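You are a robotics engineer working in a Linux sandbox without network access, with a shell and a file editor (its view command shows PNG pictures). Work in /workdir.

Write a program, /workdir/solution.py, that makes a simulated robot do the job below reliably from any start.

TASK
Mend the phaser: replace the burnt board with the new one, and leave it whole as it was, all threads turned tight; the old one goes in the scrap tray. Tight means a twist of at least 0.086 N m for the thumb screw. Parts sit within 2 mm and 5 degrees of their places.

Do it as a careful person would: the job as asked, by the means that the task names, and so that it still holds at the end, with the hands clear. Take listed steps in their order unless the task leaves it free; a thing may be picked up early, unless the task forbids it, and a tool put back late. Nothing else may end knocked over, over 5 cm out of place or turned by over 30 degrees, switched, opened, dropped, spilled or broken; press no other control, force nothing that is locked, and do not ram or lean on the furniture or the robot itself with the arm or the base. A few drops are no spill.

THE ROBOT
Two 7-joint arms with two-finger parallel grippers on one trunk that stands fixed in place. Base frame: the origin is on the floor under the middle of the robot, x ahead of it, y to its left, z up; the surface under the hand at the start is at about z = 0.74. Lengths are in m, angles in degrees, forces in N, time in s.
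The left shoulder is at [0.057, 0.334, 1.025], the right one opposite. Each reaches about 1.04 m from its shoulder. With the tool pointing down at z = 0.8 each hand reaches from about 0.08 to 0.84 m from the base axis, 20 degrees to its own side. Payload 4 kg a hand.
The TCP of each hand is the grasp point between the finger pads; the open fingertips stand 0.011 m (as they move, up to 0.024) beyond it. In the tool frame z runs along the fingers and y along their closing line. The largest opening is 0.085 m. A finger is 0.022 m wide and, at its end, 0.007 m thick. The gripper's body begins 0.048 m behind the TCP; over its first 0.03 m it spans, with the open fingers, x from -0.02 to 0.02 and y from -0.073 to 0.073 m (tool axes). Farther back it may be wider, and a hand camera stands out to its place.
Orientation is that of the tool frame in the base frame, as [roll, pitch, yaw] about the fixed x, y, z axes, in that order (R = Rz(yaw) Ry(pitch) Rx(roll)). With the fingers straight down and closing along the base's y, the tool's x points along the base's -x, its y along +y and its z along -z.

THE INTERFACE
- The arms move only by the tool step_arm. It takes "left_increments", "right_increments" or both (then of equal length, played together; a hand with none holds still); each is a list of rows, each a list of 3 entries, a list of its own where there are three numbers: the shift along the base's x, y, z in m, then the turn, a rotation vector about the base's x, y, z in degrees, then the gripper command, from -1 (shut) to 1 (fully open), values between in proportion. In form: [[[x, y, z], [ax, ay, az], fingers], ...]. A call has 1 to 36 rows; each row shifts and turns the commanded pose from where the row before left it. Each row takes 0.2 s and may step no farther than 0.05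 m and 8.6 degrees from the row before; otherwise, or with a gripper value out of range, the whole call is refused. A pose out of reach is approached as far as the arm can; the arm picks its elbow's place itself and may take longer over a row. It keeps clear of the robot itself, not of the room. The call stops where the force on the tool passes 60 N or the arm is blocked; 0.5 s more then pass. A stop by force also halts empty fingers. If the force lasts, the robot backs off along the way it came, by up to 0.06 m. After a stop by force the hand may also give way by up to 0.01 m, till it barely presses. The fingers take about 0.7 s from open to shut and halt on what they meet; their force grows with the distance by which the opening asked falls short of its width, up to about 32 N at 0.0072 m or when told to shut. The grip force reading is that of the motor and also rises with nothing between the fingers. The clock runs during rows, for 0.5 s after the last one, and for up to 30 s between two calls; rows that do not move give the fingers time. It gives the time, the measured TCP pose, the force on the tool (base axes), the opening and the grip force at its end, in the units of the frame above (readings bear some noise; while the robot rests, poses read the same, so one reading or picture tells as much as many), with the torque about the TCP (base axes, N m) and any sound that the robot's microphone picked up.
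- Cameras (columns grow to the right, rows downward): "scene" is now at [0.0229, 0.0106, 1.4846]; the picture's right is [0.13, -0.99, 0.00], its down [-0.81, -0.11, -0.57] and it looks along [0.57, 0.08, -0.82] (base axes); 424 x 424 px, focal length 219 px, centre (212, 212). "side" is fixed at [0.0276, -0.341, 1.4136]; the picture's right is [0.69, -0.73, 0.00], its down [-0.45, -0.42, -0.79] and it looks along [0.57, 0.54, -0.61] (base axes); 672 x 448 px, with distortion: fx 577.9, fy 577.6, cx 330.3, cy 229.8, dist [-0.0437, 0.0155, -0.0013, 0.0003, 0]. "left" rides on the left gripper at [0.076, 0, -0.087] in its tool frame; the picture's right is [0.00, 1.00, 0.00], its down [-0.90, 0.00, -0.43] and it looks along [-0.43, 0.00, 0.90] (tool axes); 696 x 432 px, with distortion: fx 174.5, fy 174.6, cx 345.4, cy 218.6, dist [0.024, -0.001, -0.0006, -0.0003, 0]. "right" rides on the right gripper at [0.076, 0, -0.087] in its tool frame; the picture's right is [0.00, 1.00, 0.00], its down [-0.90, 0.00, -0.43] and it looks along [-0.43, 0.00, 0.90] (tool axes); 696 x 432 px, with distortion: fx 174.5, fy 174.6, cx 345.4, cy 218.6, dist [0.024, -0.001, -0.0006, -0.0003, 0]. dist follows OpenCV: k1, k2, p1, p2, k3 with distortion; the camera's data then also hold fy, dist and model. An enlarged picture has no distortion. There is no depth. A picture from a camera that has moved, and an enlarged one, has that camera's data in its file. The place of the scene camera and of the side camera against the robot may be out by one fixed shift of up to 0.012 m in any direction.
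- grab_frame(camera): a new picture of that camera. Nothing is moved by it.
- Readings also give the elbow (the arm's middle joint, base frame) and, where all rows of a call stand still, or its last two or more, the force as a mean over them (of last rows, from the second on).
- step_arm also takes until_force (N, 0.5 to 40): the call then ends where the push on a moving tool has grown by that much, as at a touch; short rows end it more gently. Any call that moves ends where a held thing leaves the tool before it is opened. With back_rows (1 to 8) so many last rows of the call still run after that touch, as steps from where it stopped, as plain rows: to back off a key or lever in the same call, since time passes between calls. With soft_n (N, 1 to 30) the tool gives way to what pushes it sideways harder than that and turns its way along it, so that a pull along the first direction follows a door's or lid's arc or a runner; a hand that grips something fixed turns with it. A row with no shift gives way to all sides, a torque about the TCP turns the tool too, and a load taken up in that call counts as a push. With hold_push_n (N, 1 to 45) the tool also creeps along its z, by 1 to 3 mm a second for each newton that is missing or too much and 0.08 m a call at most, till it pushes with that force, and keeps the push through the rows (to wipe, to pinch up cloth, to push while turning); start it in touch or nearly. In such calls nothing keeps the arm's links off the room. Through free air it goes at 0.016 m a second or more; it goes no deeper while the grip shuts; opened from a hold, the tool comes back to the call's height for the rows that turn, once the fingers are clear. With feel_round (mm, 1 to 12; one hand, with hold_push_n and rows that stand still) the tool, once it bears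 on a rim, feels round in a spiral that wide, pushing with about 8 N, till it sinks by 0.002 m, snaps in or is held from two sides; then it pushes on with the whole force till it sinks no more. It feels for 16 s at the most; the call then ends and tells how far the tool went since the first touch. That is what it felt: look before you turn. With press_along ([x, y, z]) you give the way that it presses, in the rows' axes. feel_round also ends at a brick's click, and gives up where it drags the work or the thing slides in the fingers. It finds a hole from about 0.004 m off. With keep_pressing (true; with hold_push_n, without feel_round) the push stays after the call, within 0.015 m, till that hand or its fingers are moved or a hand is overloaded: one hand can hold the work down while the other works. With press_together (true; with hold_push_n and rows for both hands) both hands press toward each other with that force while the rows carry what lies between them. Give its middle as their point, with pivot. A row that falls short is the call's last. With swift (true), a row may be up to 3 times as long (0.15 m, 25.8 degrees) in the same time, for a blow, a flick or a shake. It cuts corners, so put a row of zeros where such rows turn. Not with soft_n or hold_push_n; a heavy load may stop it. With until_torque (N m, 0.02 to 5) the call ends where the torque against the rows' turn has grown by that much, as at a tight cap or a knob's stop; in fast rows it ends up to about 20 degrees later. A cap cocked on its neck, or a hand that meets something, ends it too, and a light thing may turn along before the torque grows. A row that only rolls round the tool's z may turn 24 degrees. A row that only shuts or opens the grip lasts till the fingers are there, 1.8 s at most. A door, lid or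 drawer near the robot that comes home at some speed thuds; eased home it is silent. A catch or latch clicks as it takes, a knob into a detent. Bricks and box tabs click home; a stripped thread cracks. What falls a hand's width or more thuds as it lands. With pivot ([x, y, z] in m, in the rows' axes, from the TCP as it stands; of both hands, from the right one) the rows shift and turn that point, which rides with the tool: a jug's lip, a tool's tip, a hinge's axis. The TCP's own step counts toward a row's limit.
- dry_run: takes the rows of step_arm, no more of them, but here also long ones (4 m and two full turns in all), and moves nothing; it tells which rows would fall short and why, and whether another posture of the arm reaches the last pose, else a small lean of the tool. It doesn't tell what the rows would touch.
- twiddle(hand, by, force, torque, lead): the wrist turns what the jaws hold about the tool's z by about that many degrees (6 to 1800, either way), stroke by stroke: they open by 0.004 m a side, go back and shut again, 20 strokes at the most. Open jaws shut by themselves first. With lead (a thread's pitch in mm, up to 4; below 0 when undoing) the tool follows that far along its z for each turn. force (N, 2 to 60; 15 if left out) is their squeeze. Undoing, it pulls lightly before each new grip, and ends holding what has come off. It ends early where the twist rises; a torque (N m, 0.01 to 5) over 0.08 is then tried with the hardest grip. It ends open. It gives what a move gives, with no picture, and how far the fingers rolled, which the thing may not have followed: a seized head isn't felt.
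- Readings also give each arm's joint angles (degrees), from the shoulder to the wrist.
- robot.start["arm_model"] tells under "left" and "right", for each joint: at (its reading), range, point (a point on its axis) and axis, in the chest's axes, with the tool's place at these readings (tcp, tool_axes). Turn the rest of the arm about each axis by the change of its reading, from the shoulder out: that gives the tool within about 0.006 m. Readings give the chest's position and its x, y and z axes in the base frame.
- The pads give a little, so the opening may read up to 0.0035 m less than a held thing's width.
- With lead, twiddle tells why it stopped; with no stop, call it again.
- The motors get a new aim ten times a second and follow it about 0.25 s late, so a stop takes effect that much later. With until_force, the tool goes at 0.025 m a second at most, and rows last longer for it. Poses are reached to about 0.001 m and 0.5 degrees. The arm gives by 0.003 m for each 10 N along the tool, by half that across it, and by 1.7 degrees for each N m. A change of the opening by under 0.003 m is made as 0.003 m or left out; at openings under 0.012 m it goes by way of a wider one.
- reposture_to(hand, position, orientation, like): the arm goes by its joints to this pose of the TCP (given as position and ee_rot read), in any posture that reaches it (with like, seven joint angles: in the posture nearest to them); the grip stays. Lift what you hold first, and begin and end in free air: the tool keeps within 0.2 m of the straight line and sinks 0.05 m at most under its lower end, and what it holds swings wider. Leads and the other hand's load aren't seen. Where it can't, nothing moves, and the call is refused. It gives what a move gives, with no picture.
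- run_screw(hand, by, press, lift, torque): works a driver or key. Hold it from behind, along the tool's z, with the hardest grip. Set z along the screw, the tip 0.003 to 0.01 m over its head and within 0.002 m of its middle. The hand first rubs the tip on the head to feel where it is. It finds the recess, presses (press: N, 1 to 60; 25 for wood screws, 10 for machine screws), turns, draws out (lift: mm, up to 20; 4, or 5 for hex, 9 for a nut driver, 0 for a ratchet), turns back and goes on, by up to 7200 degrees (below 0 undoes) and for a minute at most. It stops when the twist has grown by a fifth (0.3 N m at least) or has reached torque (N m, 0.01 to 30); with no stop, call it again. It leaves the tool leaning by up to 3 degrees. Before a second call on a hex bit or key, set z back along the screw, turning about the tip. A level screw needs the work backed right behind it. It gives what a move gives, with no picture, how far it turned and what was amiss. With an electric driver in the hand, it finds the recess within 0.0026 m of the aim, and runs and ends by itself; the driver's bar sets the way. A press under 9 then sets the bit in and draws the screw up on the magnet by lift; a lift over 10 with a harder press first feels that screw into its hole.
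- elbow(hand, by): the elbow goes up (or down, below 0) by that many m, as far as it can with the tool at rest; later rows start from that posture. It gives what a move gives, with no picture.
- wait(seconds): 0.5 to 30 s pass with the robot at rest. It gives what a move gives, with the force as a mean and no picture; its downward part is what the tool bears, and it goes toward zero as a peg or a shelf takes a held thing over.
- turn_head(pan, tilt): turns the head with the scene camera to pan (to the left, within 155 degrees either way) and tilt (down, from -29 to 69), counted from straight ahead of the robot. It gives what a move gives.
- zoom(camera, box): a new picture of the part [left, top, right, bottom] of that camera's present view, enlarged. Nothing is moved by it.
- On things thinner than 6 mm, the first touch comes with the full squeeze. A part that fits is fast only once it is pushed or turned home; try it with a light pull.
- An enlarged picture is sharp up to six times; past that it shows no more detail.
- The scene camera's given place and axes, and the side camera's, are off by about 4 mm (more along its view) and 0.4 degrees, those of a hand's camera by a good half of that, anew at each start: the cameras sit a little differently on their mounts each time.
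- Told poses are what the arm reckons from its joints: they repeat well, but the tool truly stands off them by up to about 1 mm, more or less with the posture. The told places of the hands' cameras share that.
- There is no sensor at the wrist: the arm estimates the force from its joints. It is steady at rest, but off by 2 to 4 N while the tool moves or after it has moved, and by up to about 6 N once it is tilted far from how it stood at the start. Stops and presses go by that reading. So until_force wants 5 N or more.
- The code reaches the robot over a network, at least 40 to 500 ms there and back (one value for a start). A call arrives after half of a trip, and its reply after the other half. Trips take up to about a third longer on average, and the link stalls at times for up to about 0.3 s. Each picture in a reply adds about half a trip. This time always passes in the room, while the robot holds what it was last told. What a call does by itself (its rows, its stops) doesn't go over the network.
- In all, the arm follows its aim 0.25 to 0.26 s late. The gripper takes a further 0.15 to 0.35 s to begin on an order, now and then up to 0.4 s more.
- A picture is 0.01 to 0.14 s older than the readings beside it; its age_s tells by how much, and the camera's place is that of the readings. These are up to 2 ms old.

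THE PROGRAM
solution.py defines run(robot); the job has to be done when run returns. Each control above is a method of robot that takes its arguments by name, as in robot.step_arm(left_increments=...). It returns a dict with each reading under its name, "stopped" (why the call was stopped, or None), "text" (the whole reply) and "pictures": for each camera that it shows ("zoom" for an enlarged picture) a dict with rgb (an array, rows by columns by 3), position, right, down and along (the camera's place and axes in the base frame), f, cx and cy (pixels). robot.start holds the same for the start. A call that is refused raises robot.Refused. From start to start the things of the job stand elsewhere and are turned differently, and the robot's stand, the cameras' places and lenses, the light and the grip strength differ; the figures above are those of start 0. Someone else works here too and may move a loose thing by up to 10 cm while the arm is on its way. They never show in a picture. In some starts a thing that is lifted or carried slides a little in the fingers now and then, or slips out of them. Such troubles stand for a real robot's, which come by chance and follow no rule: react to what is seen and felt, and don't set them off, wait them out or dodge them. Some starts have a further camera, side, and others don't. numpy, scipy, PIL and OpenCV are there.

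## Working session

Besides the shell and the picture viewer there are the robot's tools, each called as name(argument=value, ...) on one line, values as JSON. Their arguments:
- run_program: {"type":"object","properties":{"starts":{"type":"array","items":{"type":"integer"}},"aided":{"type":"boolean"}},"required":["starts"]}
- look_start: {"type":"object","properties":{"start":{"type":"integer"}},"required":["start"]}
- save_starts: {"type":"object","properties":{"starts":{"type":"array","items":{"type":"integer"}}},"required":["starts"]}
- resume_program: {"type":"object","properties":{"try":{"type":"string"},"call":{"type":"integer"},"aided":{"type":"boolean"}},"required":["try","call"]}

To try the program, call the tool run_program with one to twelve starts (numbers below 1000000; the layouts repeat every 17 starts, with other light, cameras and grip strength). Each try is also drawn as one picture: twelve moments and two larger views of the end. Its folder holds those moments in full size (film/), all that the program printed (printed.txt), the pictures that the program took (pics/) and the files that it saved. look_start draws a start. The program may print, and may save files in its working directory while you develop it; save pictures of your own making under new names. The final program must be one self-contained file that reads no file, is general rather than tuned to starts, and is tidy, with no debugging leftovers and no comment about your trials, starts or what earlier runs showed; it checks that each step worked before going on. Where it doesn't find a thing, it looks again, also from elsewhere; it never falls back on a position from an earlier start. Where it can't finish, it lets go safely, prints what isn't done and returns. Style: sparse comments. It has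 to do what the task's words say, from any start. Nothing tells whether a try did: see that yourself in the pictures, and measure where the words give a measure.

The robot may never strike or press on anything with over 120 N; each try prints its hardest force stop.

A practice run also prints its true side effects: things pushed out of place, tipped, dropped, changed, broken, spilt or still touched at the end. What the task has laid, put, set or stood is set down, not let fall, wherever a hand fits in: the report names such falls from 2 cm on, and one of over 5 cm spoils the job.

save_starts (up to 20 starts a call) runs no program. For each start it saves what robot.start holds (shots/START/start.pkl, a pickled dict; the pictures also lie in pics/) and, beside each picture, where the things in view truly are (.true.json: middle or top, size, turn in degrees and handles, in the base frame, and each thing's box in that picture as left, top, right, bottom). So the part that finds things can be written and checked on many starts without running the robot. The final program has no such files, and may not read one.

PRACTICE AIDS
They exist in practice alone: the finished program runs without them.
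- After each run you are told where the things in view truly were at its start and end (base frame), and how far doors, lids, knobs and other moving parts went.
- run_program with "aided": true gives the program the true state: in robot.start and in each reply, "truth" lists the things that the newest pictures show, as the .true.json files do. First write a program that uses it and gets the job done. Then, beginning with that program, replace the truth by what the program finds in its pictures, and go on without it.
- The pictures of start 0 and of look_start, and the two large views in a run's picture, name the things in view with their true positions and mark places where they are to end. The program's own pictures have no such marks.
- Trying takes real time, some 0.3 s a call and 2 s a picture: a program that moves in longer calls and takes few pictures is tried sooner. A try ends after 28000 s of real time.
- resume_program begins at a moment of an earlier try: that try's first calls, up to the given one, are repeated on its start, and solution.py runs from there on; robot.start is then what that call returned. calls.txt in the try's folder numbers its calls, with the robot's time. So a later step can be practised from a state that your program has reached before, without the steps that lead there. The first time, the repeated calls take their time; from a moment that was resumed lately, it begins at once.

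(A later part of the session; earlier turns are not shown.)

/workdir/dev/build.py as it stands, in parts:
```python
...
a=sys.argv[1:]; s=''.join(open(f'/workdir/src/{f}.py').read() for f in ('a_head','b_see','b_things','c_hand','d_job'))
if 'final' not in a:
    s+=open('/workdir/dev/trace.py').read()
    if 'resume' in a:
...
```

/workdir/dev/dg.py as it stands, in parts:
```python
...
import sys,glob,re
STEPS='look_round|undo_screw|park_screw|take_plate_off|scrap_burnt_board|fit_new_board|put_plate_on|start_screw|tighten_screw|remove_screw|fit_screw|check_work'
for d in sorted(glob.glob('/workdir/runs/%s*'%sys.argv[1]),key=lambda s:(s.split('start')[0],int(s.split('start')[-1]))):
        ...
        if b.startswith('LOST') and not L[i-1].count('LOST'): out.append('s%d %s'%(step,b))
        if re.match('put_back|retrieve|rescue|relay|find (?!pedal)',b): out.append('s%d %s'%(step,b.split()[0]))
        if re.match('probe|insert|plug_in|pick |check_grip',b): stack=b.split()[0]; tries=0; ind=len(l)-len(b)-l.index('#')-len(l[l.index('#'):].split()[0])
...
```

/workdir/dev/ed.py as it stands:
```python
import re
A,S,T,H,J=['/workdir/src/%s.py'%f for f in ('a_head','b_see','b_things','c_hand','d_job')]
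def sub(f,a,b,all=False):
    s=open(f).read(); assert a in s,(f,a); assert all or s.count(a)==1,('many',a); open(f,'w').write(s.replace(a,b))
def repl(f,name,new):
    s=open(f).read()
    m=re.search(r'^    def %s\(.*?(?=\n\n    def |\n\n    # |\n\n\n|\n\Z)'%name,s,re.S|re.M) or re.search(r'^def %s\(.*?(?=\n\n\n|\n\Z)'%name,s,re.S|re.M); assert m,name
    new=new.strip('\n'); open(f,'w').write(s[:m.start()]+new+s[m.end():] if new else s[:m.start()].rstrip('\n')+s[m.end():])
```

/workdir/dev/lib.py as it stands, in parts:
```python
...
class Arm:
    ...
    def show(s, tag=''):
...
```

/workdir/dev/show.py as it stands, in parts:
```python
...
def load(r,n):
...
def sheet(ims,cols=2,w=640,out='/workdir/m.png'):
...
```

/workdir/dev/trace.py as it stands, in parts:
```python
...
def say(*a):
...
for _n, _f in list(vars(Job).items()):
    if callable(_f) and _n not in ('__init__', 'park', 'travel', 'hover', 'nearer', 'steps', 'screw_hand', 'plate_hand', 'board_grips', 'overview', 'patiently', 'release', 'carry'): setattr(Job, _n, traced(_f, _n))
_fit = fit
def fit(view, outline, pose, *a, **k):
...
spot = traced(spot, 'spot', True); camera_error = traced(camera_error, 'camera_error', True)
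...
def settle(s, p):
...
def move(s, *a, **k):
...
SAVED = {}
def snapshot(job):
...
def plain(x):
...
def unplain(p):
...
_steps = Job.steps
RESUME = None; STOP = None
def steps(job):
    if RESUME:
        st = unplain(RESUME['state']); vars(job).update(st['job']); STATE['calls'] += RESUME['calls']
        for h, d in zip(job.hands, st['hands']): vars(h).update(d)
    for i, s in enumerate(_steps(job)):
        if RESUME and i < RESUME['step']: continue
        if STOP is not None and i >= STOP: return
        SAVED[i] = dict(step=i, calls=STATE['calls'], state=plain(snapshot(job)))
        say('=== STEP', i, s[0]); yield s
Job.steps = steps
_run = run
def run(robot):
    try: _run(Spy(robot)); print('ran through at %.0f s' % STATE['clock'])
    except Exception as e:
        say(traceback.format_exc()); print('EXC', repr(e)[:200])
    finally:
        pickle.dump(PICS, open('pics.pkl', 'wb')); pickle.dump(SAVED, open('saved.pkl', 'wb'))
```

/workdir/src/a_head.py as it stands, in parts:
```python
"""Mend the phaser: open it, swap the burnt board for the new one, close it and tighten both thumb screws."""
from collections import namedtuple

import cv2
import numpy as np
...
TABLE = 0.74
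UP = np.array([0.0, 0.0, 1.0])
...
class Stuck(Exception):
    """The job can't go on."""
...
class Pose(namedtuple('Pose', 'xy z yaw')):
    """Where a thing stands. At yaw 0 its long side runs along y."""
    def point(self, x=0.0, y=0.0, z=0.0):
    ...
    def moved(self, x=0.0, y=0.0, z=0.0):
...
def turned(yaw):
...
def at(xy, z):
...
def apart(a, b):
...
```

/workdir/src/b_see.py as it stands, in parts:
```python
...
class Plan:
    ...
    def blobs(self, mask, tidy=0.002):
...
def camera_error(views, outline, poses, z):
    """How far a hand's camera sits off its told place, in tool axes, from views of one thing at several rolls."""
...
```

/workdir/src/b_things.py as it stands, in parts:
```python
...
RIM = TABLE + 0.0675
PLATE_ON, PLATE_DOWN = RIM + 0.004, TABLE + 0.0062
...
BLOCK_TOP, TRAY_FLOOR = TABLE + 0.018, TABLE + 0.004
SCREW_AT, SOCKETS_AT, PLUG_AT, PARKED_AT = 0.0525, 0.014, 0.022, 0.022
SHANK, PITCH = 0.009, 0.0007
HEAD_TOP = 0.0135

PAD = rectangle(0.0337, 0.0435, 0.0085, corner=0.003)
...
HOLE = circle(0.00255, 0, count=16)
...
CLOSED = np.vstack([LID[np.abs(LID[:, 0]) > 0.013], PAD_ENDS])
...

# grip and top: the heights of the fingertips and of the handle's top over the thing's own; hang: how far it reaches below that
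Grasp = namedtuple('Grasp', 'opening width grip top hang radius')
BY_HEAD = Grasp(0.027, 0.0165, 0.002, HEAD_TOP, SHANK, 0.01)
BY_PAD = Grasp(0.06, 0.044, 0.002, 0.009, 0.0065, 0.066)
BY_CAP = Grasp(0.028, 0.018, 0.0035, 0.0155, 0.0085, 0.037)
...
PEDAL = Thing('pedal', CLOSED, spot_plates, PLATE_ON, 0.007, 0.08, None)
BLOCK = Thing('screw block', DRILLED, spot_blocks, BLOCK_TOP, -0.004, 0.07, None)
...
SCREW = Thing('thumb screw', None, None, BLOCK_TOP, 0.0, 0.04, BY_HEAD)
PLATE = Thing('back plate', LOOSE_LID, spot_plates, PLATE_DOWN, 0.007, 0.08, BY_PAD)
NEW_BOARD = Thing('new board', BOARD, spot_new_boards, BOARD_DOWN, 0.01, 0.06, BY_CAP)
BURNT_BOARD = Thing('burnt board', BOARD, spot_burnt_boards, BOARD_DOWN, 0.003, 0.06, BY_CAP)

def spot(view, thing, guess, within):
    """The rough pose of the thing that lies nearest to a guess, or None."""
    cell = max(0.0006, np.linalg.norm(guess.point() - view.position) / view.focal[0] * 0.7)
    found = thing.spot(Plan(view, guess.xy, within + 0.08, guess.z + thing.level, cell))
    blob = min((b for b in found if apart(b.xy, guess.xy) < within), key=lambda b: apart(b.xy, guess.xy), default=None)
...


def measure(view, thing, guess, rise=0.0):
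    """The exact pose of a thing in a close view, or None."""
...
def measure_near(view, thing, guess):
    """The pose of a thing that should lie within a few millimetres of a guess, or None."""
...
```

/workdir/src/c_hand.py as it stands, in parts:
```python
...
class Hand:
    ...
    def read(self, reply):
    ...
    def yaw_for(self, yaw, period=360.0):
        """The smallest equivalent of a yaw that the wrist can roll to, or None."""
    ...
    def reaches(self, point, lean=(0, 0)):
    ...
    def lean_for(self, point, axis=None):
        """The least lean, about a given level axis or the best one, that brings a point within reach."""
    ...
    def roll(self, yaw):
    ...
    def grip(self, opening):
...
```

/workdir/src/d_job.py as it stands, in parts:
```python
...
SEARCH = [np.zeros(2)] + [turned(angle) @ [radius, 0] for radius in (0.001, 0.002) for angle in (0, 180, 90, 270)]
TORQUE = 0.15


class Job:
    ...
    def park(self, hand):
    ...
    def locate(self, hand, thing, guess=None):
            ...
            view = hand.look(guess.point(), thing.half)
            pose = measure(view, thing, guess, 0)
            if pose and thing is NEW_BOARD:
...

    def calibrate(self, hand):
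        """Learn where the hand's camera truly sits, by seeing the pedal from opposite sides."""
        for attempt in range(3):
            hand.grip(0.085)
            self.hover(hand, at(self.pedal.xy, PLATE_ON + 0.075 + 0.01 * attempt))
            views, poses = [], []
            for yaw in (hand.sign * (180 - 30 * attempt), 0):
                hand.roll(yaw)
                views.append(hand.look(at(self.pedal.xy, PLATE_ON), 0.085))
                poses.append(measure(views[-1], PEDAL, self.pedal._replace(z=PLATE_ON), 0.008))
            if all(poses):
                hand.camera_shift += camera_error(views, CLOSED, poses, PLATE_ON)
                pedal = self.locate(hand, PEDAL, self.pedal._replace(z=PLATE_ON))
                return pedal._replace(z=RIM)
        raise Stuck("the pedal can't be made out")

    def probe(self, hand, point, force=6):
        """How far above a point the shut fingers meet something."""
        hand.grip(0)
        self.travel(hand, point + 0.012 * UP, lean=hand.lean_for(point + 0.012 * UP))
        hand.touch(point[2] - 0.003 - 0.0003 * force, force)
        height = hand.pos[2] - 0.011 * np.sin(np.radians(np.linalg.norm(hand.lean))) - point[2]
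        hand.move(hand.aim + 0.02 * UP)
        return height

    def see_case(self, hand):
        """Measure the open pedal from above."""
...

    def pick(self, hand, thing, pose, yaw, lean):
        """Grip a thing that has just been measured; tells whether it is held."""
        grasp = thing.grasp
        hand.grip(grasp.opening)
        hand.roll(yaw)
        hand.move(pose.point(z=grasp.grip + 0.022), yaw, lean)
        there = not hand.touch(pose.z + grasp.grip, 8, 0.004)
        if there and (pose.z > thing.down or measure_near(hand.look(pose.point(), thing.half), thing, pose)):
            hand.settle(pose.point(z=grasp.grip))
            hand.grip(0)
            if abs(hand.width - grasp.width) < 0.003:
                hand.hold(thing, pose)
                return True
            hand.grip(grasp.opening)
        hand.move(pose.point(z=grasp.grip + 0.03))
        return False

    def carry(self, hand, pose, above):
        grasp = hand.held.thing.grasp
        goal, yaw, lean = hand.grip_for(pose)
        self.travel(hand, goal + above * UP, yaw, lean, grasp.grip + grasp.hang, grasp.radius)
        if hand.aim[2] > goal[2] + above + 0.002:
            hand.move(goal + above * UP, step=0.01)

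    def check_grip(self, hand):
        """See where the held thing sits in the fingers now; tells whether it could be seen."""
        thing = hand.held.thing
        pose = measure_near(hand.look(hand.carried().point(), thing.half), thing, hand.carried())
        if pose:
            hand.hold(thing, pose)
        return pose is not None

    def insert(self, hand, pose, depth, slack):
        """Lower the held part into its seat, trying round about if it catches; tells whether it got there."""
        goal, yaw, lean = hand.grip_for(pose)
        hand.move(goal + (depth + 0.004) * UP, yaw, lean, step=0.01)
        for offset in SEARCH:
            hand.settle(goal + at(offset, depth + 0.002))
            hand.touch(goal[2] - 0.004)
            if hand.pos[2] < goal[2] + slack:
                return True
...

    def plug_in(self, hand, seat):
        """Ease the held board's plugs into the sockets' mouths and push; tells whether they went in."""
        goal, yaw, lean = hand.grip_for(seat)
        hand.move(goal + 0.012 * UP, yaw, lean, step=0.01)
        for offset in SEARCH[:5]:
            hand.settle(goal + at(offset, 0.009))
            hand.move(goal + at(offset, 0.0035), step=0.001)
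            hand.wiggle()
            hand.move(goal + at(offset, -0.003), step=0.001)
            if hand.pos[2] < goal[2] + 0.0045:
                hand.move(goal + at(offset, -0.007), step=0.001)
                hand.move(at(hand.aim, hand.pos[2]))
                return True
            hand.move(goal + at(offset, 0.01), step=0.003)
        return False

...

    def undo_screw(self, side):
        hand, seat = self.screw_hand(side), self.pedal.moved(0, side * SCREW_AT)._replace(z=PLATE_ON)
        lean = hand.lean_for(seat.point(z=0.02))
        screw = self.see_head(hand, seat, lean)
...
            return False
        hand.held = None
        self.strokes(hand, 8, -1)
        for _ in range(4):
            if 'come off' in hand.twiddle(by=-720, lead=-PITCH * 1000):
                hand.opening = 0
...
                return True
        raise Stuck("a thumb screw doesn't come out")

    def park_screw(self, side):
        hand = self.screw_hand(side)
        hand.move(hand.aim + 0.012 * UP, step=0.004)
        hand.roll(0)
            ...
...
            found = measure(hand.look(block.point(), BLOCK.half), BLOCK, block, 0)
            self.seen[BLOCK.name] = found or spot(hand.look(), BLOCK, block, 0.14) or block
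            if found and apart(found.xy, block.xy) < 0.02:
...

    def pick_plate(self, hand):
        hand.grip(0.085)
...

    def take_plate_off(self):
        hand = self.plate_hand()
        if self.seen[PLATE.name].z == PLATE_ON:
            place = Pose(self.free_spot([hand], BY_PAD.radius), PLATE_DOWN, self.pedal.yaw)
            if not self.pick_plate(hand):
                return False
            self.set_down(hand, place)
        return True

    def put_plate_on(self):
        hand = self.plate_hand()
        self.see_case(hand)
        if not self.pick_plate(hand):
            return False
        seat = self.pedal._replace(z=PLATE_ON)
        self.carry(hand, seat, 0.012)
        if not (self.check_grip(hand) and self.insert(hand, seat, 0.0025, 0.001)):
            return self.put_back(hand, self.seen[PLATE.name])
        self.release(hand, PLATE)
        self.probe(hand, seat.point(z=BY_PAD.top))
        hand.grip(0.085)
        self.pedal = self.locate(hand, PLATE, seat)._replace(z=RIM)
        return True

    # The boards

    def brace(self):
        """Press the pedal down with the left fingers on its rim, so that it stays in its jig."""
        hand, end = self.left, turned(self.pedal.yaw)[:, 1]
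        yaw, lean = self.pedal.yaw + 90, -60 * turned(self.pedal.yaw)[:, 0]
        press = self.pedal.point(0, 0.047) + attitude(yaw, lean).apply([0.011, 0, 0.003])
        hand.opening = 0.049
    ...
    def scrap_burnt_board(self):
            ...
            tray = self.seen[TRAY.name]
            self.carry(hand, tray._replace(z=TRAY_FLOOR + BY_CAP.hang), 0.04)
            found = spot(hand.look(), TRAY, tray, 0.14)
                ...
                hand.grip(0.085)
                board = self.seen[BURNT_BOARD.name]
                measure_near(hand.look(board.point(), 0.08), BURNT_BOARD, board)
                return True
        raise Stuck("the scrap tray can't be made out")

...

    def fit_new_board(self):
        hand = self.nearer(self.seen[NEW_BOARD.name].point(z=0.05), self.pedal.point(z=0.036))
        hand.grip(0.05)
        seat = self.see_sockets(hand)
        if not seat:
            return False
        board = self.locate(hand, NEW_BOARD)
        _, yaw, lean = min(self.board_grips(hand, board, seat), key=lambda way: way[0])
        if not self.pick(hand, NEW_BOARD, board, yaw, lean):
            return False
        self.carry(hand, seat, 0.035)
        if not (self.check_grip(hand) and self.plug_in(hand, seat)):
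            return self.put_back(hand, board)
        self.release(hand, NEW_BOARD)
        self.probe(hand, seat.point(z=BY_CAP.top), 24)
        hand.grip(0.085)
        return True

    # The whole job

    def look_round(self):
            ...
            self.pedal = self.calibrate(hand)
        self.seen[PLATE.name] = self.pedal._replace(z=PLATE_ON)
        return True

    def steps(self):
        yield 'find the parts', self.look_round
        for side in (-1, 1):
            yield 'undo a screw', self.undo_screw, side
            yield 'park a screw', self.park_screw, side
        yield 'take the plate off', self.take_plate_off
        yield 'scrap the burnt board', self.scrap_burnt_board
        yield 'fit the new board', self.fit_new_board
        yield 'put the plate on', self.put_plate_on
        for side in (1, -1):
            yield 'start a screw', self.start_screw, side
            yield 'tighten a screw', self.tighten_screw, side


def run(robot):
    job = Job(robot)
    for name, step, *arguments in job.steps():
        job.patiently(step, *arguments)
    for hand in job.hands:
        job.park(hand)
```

```bash
cd /workdir && cat > /tmp/e.py <<'E'
exec(open('/workdir/dev/ed.py').read())
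repl(J,'calibrate','''
    def calibrate(self, hand):
        """Learn where the hand's camera truly sits, by seeing the pedal from opposite sides."""
        guess = self.pedal._replace(z=PLATE_ON)
        hand.grip(0.085)
        for attempt in range(4):
            self.hover(hand, guess.point(z=0.075 + 0.008 * attempt))
            views = []
            for yaw in (hand.sign * (180 - 10 * attempt), 0):
                hand.roll(yaw)
                views.append(hand.look(guess.point(), 0.085))
            poses = [measure(view, PEDAL, guess, 0.008) for view in views]
            if all(poses) and abs(poses[0].z - poses[1].z) < 0.002:
                hand.camera_shift += camera_error(views, CLOSED, poses, PLATE_ON)
                return self.locate(hand, PEDAL, guess)._replace(z=RIM)
        raise Stuck("the pedal can't be made out")
''')
sub(J,"measure(view, thing, guess, 0)","measure(view, thing, guess)")
sub(J,"BLOCK, block, 0)\n","BLOCK, block)\n")
repl(J,'probe','''
    def probe(self, hand, point, force=6):
        """Press the shut fingers down on a point; tells how far above it they were stopped."""
        hand.grip(0)
        self.travel(hand, point + 0.012 * UP, lean=hand.lean_for(point + 0.012 * UP))
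        hand.touch(point[2] - 0.001 * force, force)
        height = hand.pos[2] - 0.008 * np.sin(np.radians(np.linalg.norm(hand.lean))) - point[2]
        hand.move(hand.aim + 0.012 * UP)
        return height
''')
repl(J,'pick','''
    def pick(self, hand, thing, pose, yaw, lean):
        """Grip a thing that has just been measured; tells whether it is held."""
        grasp, loose = thing.grasp, pose.z == thing.down
        hand.grip(grasp.opening)
        hand.roll(yaw)
        hand.move(pose.point(z=grasp.grip + 0.022), yaw, lean)
        hand.touch(pose.z + grasp.grip, 8, 0.004)
        low = hand.pos[2] < pose.z + grasp.grip + 0.004
        if low and (not loose or measure_near(hand.look(pose.point(), thing.half), thing, pose)):
            hand.settle(pose.point(z=grasp.grip))
            hand.grip(0)
            if abs(hand.width - grasp.width) < 0.003:
                hand.hold(thing, pose)
                return True
            hand.grip(grasp.opening)
        hand.move(pose.point(z=grasp.grip + 0.03))
        return False

    def pick_for(self, hand, thing, seat):
        """Pick a thing off the table in such a way that this hand can also seat it; tells whether it is held."""
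        pose, ways = self.locate(hand, thing), []
        for flip, angle in product((0, 180), np.arange(-12, 12.1, 0.5)):
            start, end = hand.yaw_for(pose.yaw + flip), hand.yaw_for(seat.yaw + flip)
            if None not in (start, end):
                first, last = angle * turned(start)[:, 1], angle * turned(end)[:, 1]
                if hand.reaches(pose.point(z=0.05), first) and hand.reaches(at(seat.xy, RIM + 0.036), last):
                    ways.append((abs(angle) + abs(start) / 400 + abs(end) / 200, start, first))
        if ways:
            return self.pick(hand, thing, pose, *min(ways, key=lambda way: way[0])[1:])
        return self.bring_nearer(thing)

    def bring_nearer(self, thing):
        """Move a thing that lies awkwardly far off to a free place by the pedal."""
        hand = self.nearer(self.seen[thing.name].point(z=0.05))
        place = self.free_spot(self.hands, thing.grasp.radius)
        pose = self.locate(hand, thing)
        lean = hand.lean_for(pose.point(z=0.03), turned(pose.yaw)[:, 1] if thing is PLATE else None)
        across = np.degrees(np.arctan2(lean[1], lean[0])) - 90 if lean.any() else pose.yaw
        raised = thing._replace(grasp=thing.grasp._replace(grip=thing.grasp.top / 2))
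        if self.pick(hand, raised, pose, hand.yaw_for(across, 180), lean):
            self.set_down(hand, Pose(place, thing.down, pose.yaw))
        return False
''')
repl(J,'board_grips','')
repl(J,'plug_in','''
    def plug_in(self, hand, seat):
        """Ease the held board's plugs into the sockets' mouths and push; tells whether they went in."""
        goal, yaw, lean = hand.grip_for(seat)
        hand.move(goal + 0.012 * UP, yaw, lean, step=0.01)
        for offset in SEARCH[:5]:
            hand.settle(goal + at(offset, 0.009))
            hand.move(goal + at(offset, 0.0035), step=0.001)
            hand.wiggle()
            hand.touch(goal[2] - 0.001 * PUSH, PUSH - 5)
            if hand.pos[2] < goal[2] + 0.003:
                return True
            hand.move(goal + at(offset, 0.01), step=0.003)
        return False
''')
sub(J,"TORQUE = 0.15\n","TORQUE, PUSH = 0.15, 32\n")
sub(A,"from collections import namedtuple\n","from collections import namedtuple\nfrom itertools import product\n")
repl(J,'undo_screw','''
    def undo_screw(self, side):
        hand, seat = self.screw_hand(side), self.pedal.moved(0, side * SCREW_AT)._replace(z=PLATE_ON)
        lean = hand.lean_for(seat.point(z=0.02))
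        screw = self.see_head(hand, seat, lean)
        if not screw or not self.pick(hand, SCREW, screw, 0, lean):
            return False
        hand.held = None
        self.strokes(hand, 8, -1)
        if not any('come off' in hand.twiddle(by=-720, lead=-PITCH * 1000) for _ in range(4)):
            raise Stuck("a thumb screw doesn't come out")
        hand.opening = 0
        hand.move(hand.aim + 0.012 * UP, step=0.004)
        hand.roll(0)
        hand.hold(SCREW, Pose(hand.pos[:2], hand.pos[2] - BY_HEAD.grip, 0))
        self.park_screw(hand, side)
        return True
''')
repl(J,'park_screw','''
    def park_screw(self, hand, side):
        """Stand the held screw in its hole in the block."""
        for _ in range(5):
            block = self.seen[BLOCK.name]
            self.carry(hand, block.moved(0, side * PARKED_AT)._replace(yaw=0), 0.045)
            found = measure(hand.look(block.point(), BLOCK.half), BLOCK, block)
            self.seen[BLOCK.name] = found or spot(hand.look(), BLOCK, block, 0.14) or block
            if found and apart(found.xy, block.xy) < 0.02:
                self.check_grip(hand)
                if self.insert(hand, found.moved(0, side * PARKED_AT)._replace(yaw=0), SHANK, SHANK / 2):
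                    return self.release(hand, SCREW)
        raise Stuck("a thumb screw doesn't go into the block")
''')
repl(J,'start_screw','''
    def start_screw(self, hand, side):
        """Take a screw from the block and stand it on its thread; gives the hole's pose, or None."""
        seat = self.pedal.moved(0, side * SCREW_AT)._replace(z=PLATE_ON, yaw=0)
        lean = hand.lean_for(seat.point(z=0.023))
        screw = self.see_head(hand, self.locate(hand, BLOCK).moved(0, side * PARKED_AT)._replace(yaw=0), lean)
        if not screw or not self.pick(hand, SCREW, screw, 0, lean):
            return None
        self.carry(hand, seat, 0.03)
        hole, share = fit(hand.look(seat.point(z=0.015), 0.04), HOLE, seat, 0.003, 0)
        hole = hole if share > 0.5 else seat
        if self.check_grip(hand) and self.insert(hand, hole.moved(z=THREAD), SHANK - THREAD, 0.002):
            return hole
        return self.park_screw(hand, side)
''')
repl(J,'tighten_screw','''
    def fit_screw(self, side):
        hand = self.screw_hand(side)
        hole = self.start_screw(hand, side)
        if not hole:
            return False
        hand.grip(BY_HEAD.opening)
        hand.move(lean=hand.lean_for(hole.point(z=0.02)))
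        hand.settle(hole.point(z=THREAD + BY_HEAD.grip))
        self.strokes(hand, 7, 1)
        if not any('torque asked' in hand.twiddle(by=900, lead=PITCH * 1000, torque=TORQUE) for _ in range(4)):
            raise Stuck("a thumb screw doesn't tighten")
        self.release(hand, SCREW)
        if self.probe(hand, hole.point(z=HEAD_TOP)) < 0.002:
            return True
        self.patiently(self.undo_screw, side)
        return False
''')
sub(T,"SHANK, PITCH = 0.009, 0.0007\nHEAD_TOP = 0.0135\n","HEAD_TOP, SHANK, THREAD, PITCH = 0.0135, 0.009, 0.0045, 0.0007\n")
repl(J,'pick_plate','')
repl(J,'plate_hand','')
repl(J,'take_plate_off','''
    def take_plate_off(self):
        if PLATE.name in self.seen:
            return True
        hand = self.nearer(self.pedal.point(z=0.04))
        place = Pose(self.free_spot([hand], BY_PAD.radius), PLATE_DOWN, self.pedal.yaw)
        hand.grip(0.085)
        plate = self.locate(hand, PEDAL)
        if not self.pick(hand, PLATE, plate, plate.yaw, hand.lean_for(plate.point(z=0.026), turned(plate.yaw)[:, 1])):
            return False
        self.set_down(hand, place)
        return True
''')
sub(J,"        self.seen[PLATE.name] = self.pedal._replace(z=PLATE_ON)\n","")
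repl(J,'put_plate_on','''
    def put_plate_on(self):
        hand = self.nearer(self.seen[PLATE.name].point(z=0.05), self.pedal.point(z=0.04))
        hand.grip(0.085)
        self.see_case(hand)
        seat = self.pedal._replace(z=PLATE_ON)
        if not self.pick_for(hand, PLATE, seat):
            return False
        self.carry(hand, seat, 0.012)
        if not (self.check_grip(hand) and self.insert(hand, seat, 0.0025, 0.001)):
            return self.put_back(hand)
        self.release(hand, PLATE)
        height = self.probe(hand, seat.point(z=BY_PAD.top))
        hand.grip(0.085)
        plate = self.locate(hand, PEDAL, seat)
        if height < 0.0013 and apart(plate.xy, seat.xy) < 0.004 and abs(plate.yaw - seat.yaw) < 3:
            self.pedal = plate._replace(z=RIM)
            return True
        del self.seen[PLATE.name]
        self.patiently(self.take_plate_off)
        return False
''')
repl(J,'put_back','''
    def put_back(self, hand):
        """Lay the held thing down where it came from, so that it can be taken afresh."""
        self.set_down(hand, self.seen[hand.held.thing.name])
        return False
''')
sub(J,"""                board = self.seen[BURNT_BOARD.name]
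                measure_near(hand.look(board.point(), 0.08), BURNT_BOARD, board)
                return True
""","""                board = spot(hand.look(found.point(), 0.08), BURNT_BOARD, self.seen[BURNT_BOARD.name], 0.1)
                return board is not None and apart(board.xy, found.xy) < 0.035
""")
repl(J,'fit_new_board','''
    def fit_new_board(self):
        hand = self.nearer(self.seen[NEW_BOARD.name].point(z=0.05), self.pedal.point(z=0.036))
        hand.grip(0.05)
        seat = self.see_sockets(hand)
        if not seat or not self.pick_for(hand, NEW_BOARD, seat):
            return False
        self.carry(hand, seat, 0.035)
        if not (self.check_grip(hand) and self.plug_in(hand, seat)):
            return self.put_back(hand)
        self.release(hand, NEW_BOARD)
        cap = seat.point(z=BY_CAP.top)
        hand = min((hand, *self.hands), key=lambda hand: np.linalg.norm(hand.lean_for(cap + 0.012 * UP)))
        for _ in range(3):
            self.probe(hand, cap, PUSH)
            if self.probe(hand, cap) < 0.001:
                return True
        raise Stuck("the new board doesn't go home")
''')
s=open(J).read()
s=s[:s.index("    def steps(self):")]+'''    def steps(self):
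        return [('finding the parts', self.look_round),
                ('undoing the right screw', self.undo_screw, -1),
                ('undoing the left screw', self.undo_screw, 1),
                ('taking the plate off', self.take_plate_off),
                ('scrapping the burnt board', self.scrap_burnt_board),
                ('fitting the new board', self.fit_new_board),
                ('putting the plate on', self.put_plate_on),
                ('tightening the left screw', self.fit_screw, 1),
                ('tightening the right screw', self.fit_screw, -1)]

    def withdraw(self):
        """Set down whatever is held, and take both hands clear."""
        for hand in self.hands:
            with suppress(Stuck, Lost, self.robot.Refused):
                if hand.held:
                    hand.touch(TABLE)
            with suppress(Stuck, self.robot.Refused):
                hand.grip(min(hand.width + 0.012, 0.085))
                self.park(hand)


def run(robot):
    job = Job(robot)
    steps = job.steps()
    try:
        while steps:
            job.patiently(*steps[0][1:])
            del steps[0]
    except (Stuck, robot.Refused) as trouble:
        print(f'Stopped: {trouble}. Not done: {", ".join(step[0] for step in steps)}.')
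    job.withdraw()
'''
open(J,'w').write(s)
sub(A,"from itertools import product\n","from contextlib import suppress\nfrom itertools import product\n")
f='/workdir/dev/trace.py'
s=open(f).read()
i=s.index("def steps(job):"); j=s.index("_run = run")
s=s[:i]+'''def steps(job):
    S = _steps(job)
    if RESUME:
        st = unplain(RESUME['state']); vars(job).update(st['job']); STATE['calls'] += RESUME['calls']
        for h, d in zip(job.hands, st['hands']): vars(h).update(d)
    return [(s[0], i, *s) for i, s in enumerate(S) if not (RESUME and i < RESUME['step']) and not (STOP is not None and i >= STOP)]
Job.steps = steps
_pat = Job.patiently
def patiently(job, *a):
    if isinstance(a[0], int):
        SAVED[a[0]] = dict(step=a[0], calls=STATE['calls'], state=plain(snapshot(job))); STATE['step'] = a[0]; say('=== STEP', a[0], a[1]); a = a[2:]
    try: return _pat(job, *a)
    except Exception: say(traceback.format_exc().split('\\n')[-2]); raise
Job.patiently = patiently
'''+s[j:]
open(f,'w').write(s)
sub('/workdir/dev/dg.py',"STEPS='look_round|undo_screw|park_screw|take_plate_off|scrap_burnt_board|fit_new_board|put_plate_on|start_screw|tighten_screw|remove_screw|fit_screw|check_work'","STEPS='look_round|undo_screw|take_plate_off|scrap_burnt_board|fit_new_board|put_plate_on|fit_screw'")
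sub('/workdir/dev/dg.py',"relay|find (?!pedal)","bring_nearer|find +(?! |pedal)")
sub('/workdir/dev/dg.py',"""if re.match(r'(<run_path>\\.)?(Stuck|\\w+Error|.*Refused)',l)""","""if re.match(r'(<run_path>\\.)?(Stuck|\\w+Error|.*Refused)',b)""")
E
python /tmp/e.py && python dev/build.py && cat > dev/t9.py <<'E'
exec(open('/workdir/dev/show.py').read().split("if __name__")[0])
for d in sorted(glob.glob('/workdir/runs/024_*')):
    r=d.split('/')[-1]; P=pickle.load(open(d+'/pics.pkl','rb'))
    for n,p in enumerate(P):
        for o,g,f,q in p['fits']:
            if len(o)==130 and abs(g[1]-0.7525)<0.001:
                v,_=load(r,n); a=spot(v,BURNT_BOARD,Pose(*g),0.1); print(r,a and (a.xy-g[0])*1000,end='; ')
E
python dev/t9.py
```

```text
024_start17 None; 024_start19 [-8.1 -1.8]; 024_start20 [-5.1 -2.7]; 024_start21 None; 024_start23 [-8.4 -1.8]; 024_start26 None; 024_start27 None; 024_start28 [-8.4 -1.2]; 024_start29 [-15.3  -54.41]; 024_start30 [-5.4 -3.3]; 024_start33 [-9.6   0.31]; 
```

```bash
cd /workdir && cat > dev/t9.py <<'E'
exec(open('/workdir/dev/show.py').read().split("if __name__")[0])
ims=[]
for d in sorted(glob.glob('/workdir/runs/024_*')):
    r=d.split('/')[-1]; P=pickle.load(open(d+'/pics.pkl','rb'))
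    for n,p in enumerate(P):
        for o,g,f,q in p['fits']:
            if len(o)==130 and abs(g[1]-0.7525)<0.001 and r[-2:] in ('17','21','29','33','26','27'):
                v,_=load(r,n); ims.append(v.rgb)
sheet(ims,3,426)
E
python dev/t9.py
```

```text
(no output)
```

View /workdir/m.png

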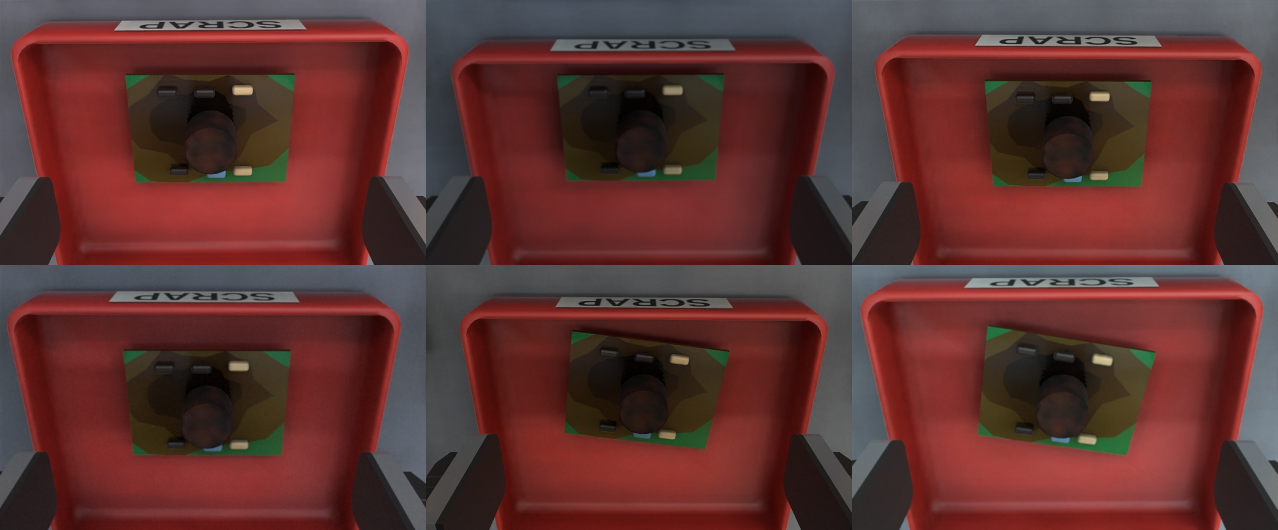

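```bash
cd /workdir && cat > /tmp/e.py <<'E'
exec(open('/workdir/dev/ed.py').read())
sub(T,"# grip and top:","""def spot_scrap(plan):
    \"\"\"Boards with the tray's red all round them.\"\"\"
    return [b for b in plan.blobs(plan.seen & ~plan.red, 0.004) if 0.05 < b.long < 0.07 and 0.036 < b.short < 0.058
            and plan.share(plan.red, b.xy, 0.03, 0.04) > 0.5]


# grip and top:""")
sub(T,"\n\n\ndef spot(view","\nSCRAP = BURNT_BOARD._replace(spot=spot_scrap, down=TRAY_FLOOR + BY_CAP.hang, level=0.0)\n\n\ndef spot(view")
sub(J,"""                board = spot(hand.look(found.point(), 0.08), BURNT_BOARD, self.seen[BURNT_BOARD.name], 0.1)
                return board is not None and apart(board.xy, found.xy) < 0.035
""","""                return spot(hand.look(found.point(), 0.08), SCRAP, self.seen[SCRAP.name], 0.05) is not None
""")
sub(J,"z=TRAY_FLOOR + BY_CAP.hang","z=SCRAP.down",True)
sub('/workdir/dev/t9.py'," and r[-2:] in ('17','21','29','33','26','27')","")
sub('/workdir/dev/t9.py',"ims.append(v.rgb)\nsheet(ims,3,426)","a=spot(v,SCRAP,Pose(*g),0.05); print(r,a and (a.xy-g[0])*1000,end='; ')")
E
python /tmp/e.py && python dev/t9.py && python dev/build.py
```

```text
024_start17 [-1.   0.2]; 024_start19 [-0.7  0.5]; 024_start20 [-0.4 -0.1]; 024_start21 [-0.27  0.04]; 024_start23 [-0.1 -0.1]; 024_start26 [-0.7 -0.1]; 024_start27 [-0.4  0.2]; 024_start28 [0.2 0.2]; 024_start29 [-0.81 -0.11]; 024_start30 [-0.1 -0.4]; 024_start33 [-0.6   0.04]; 
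```

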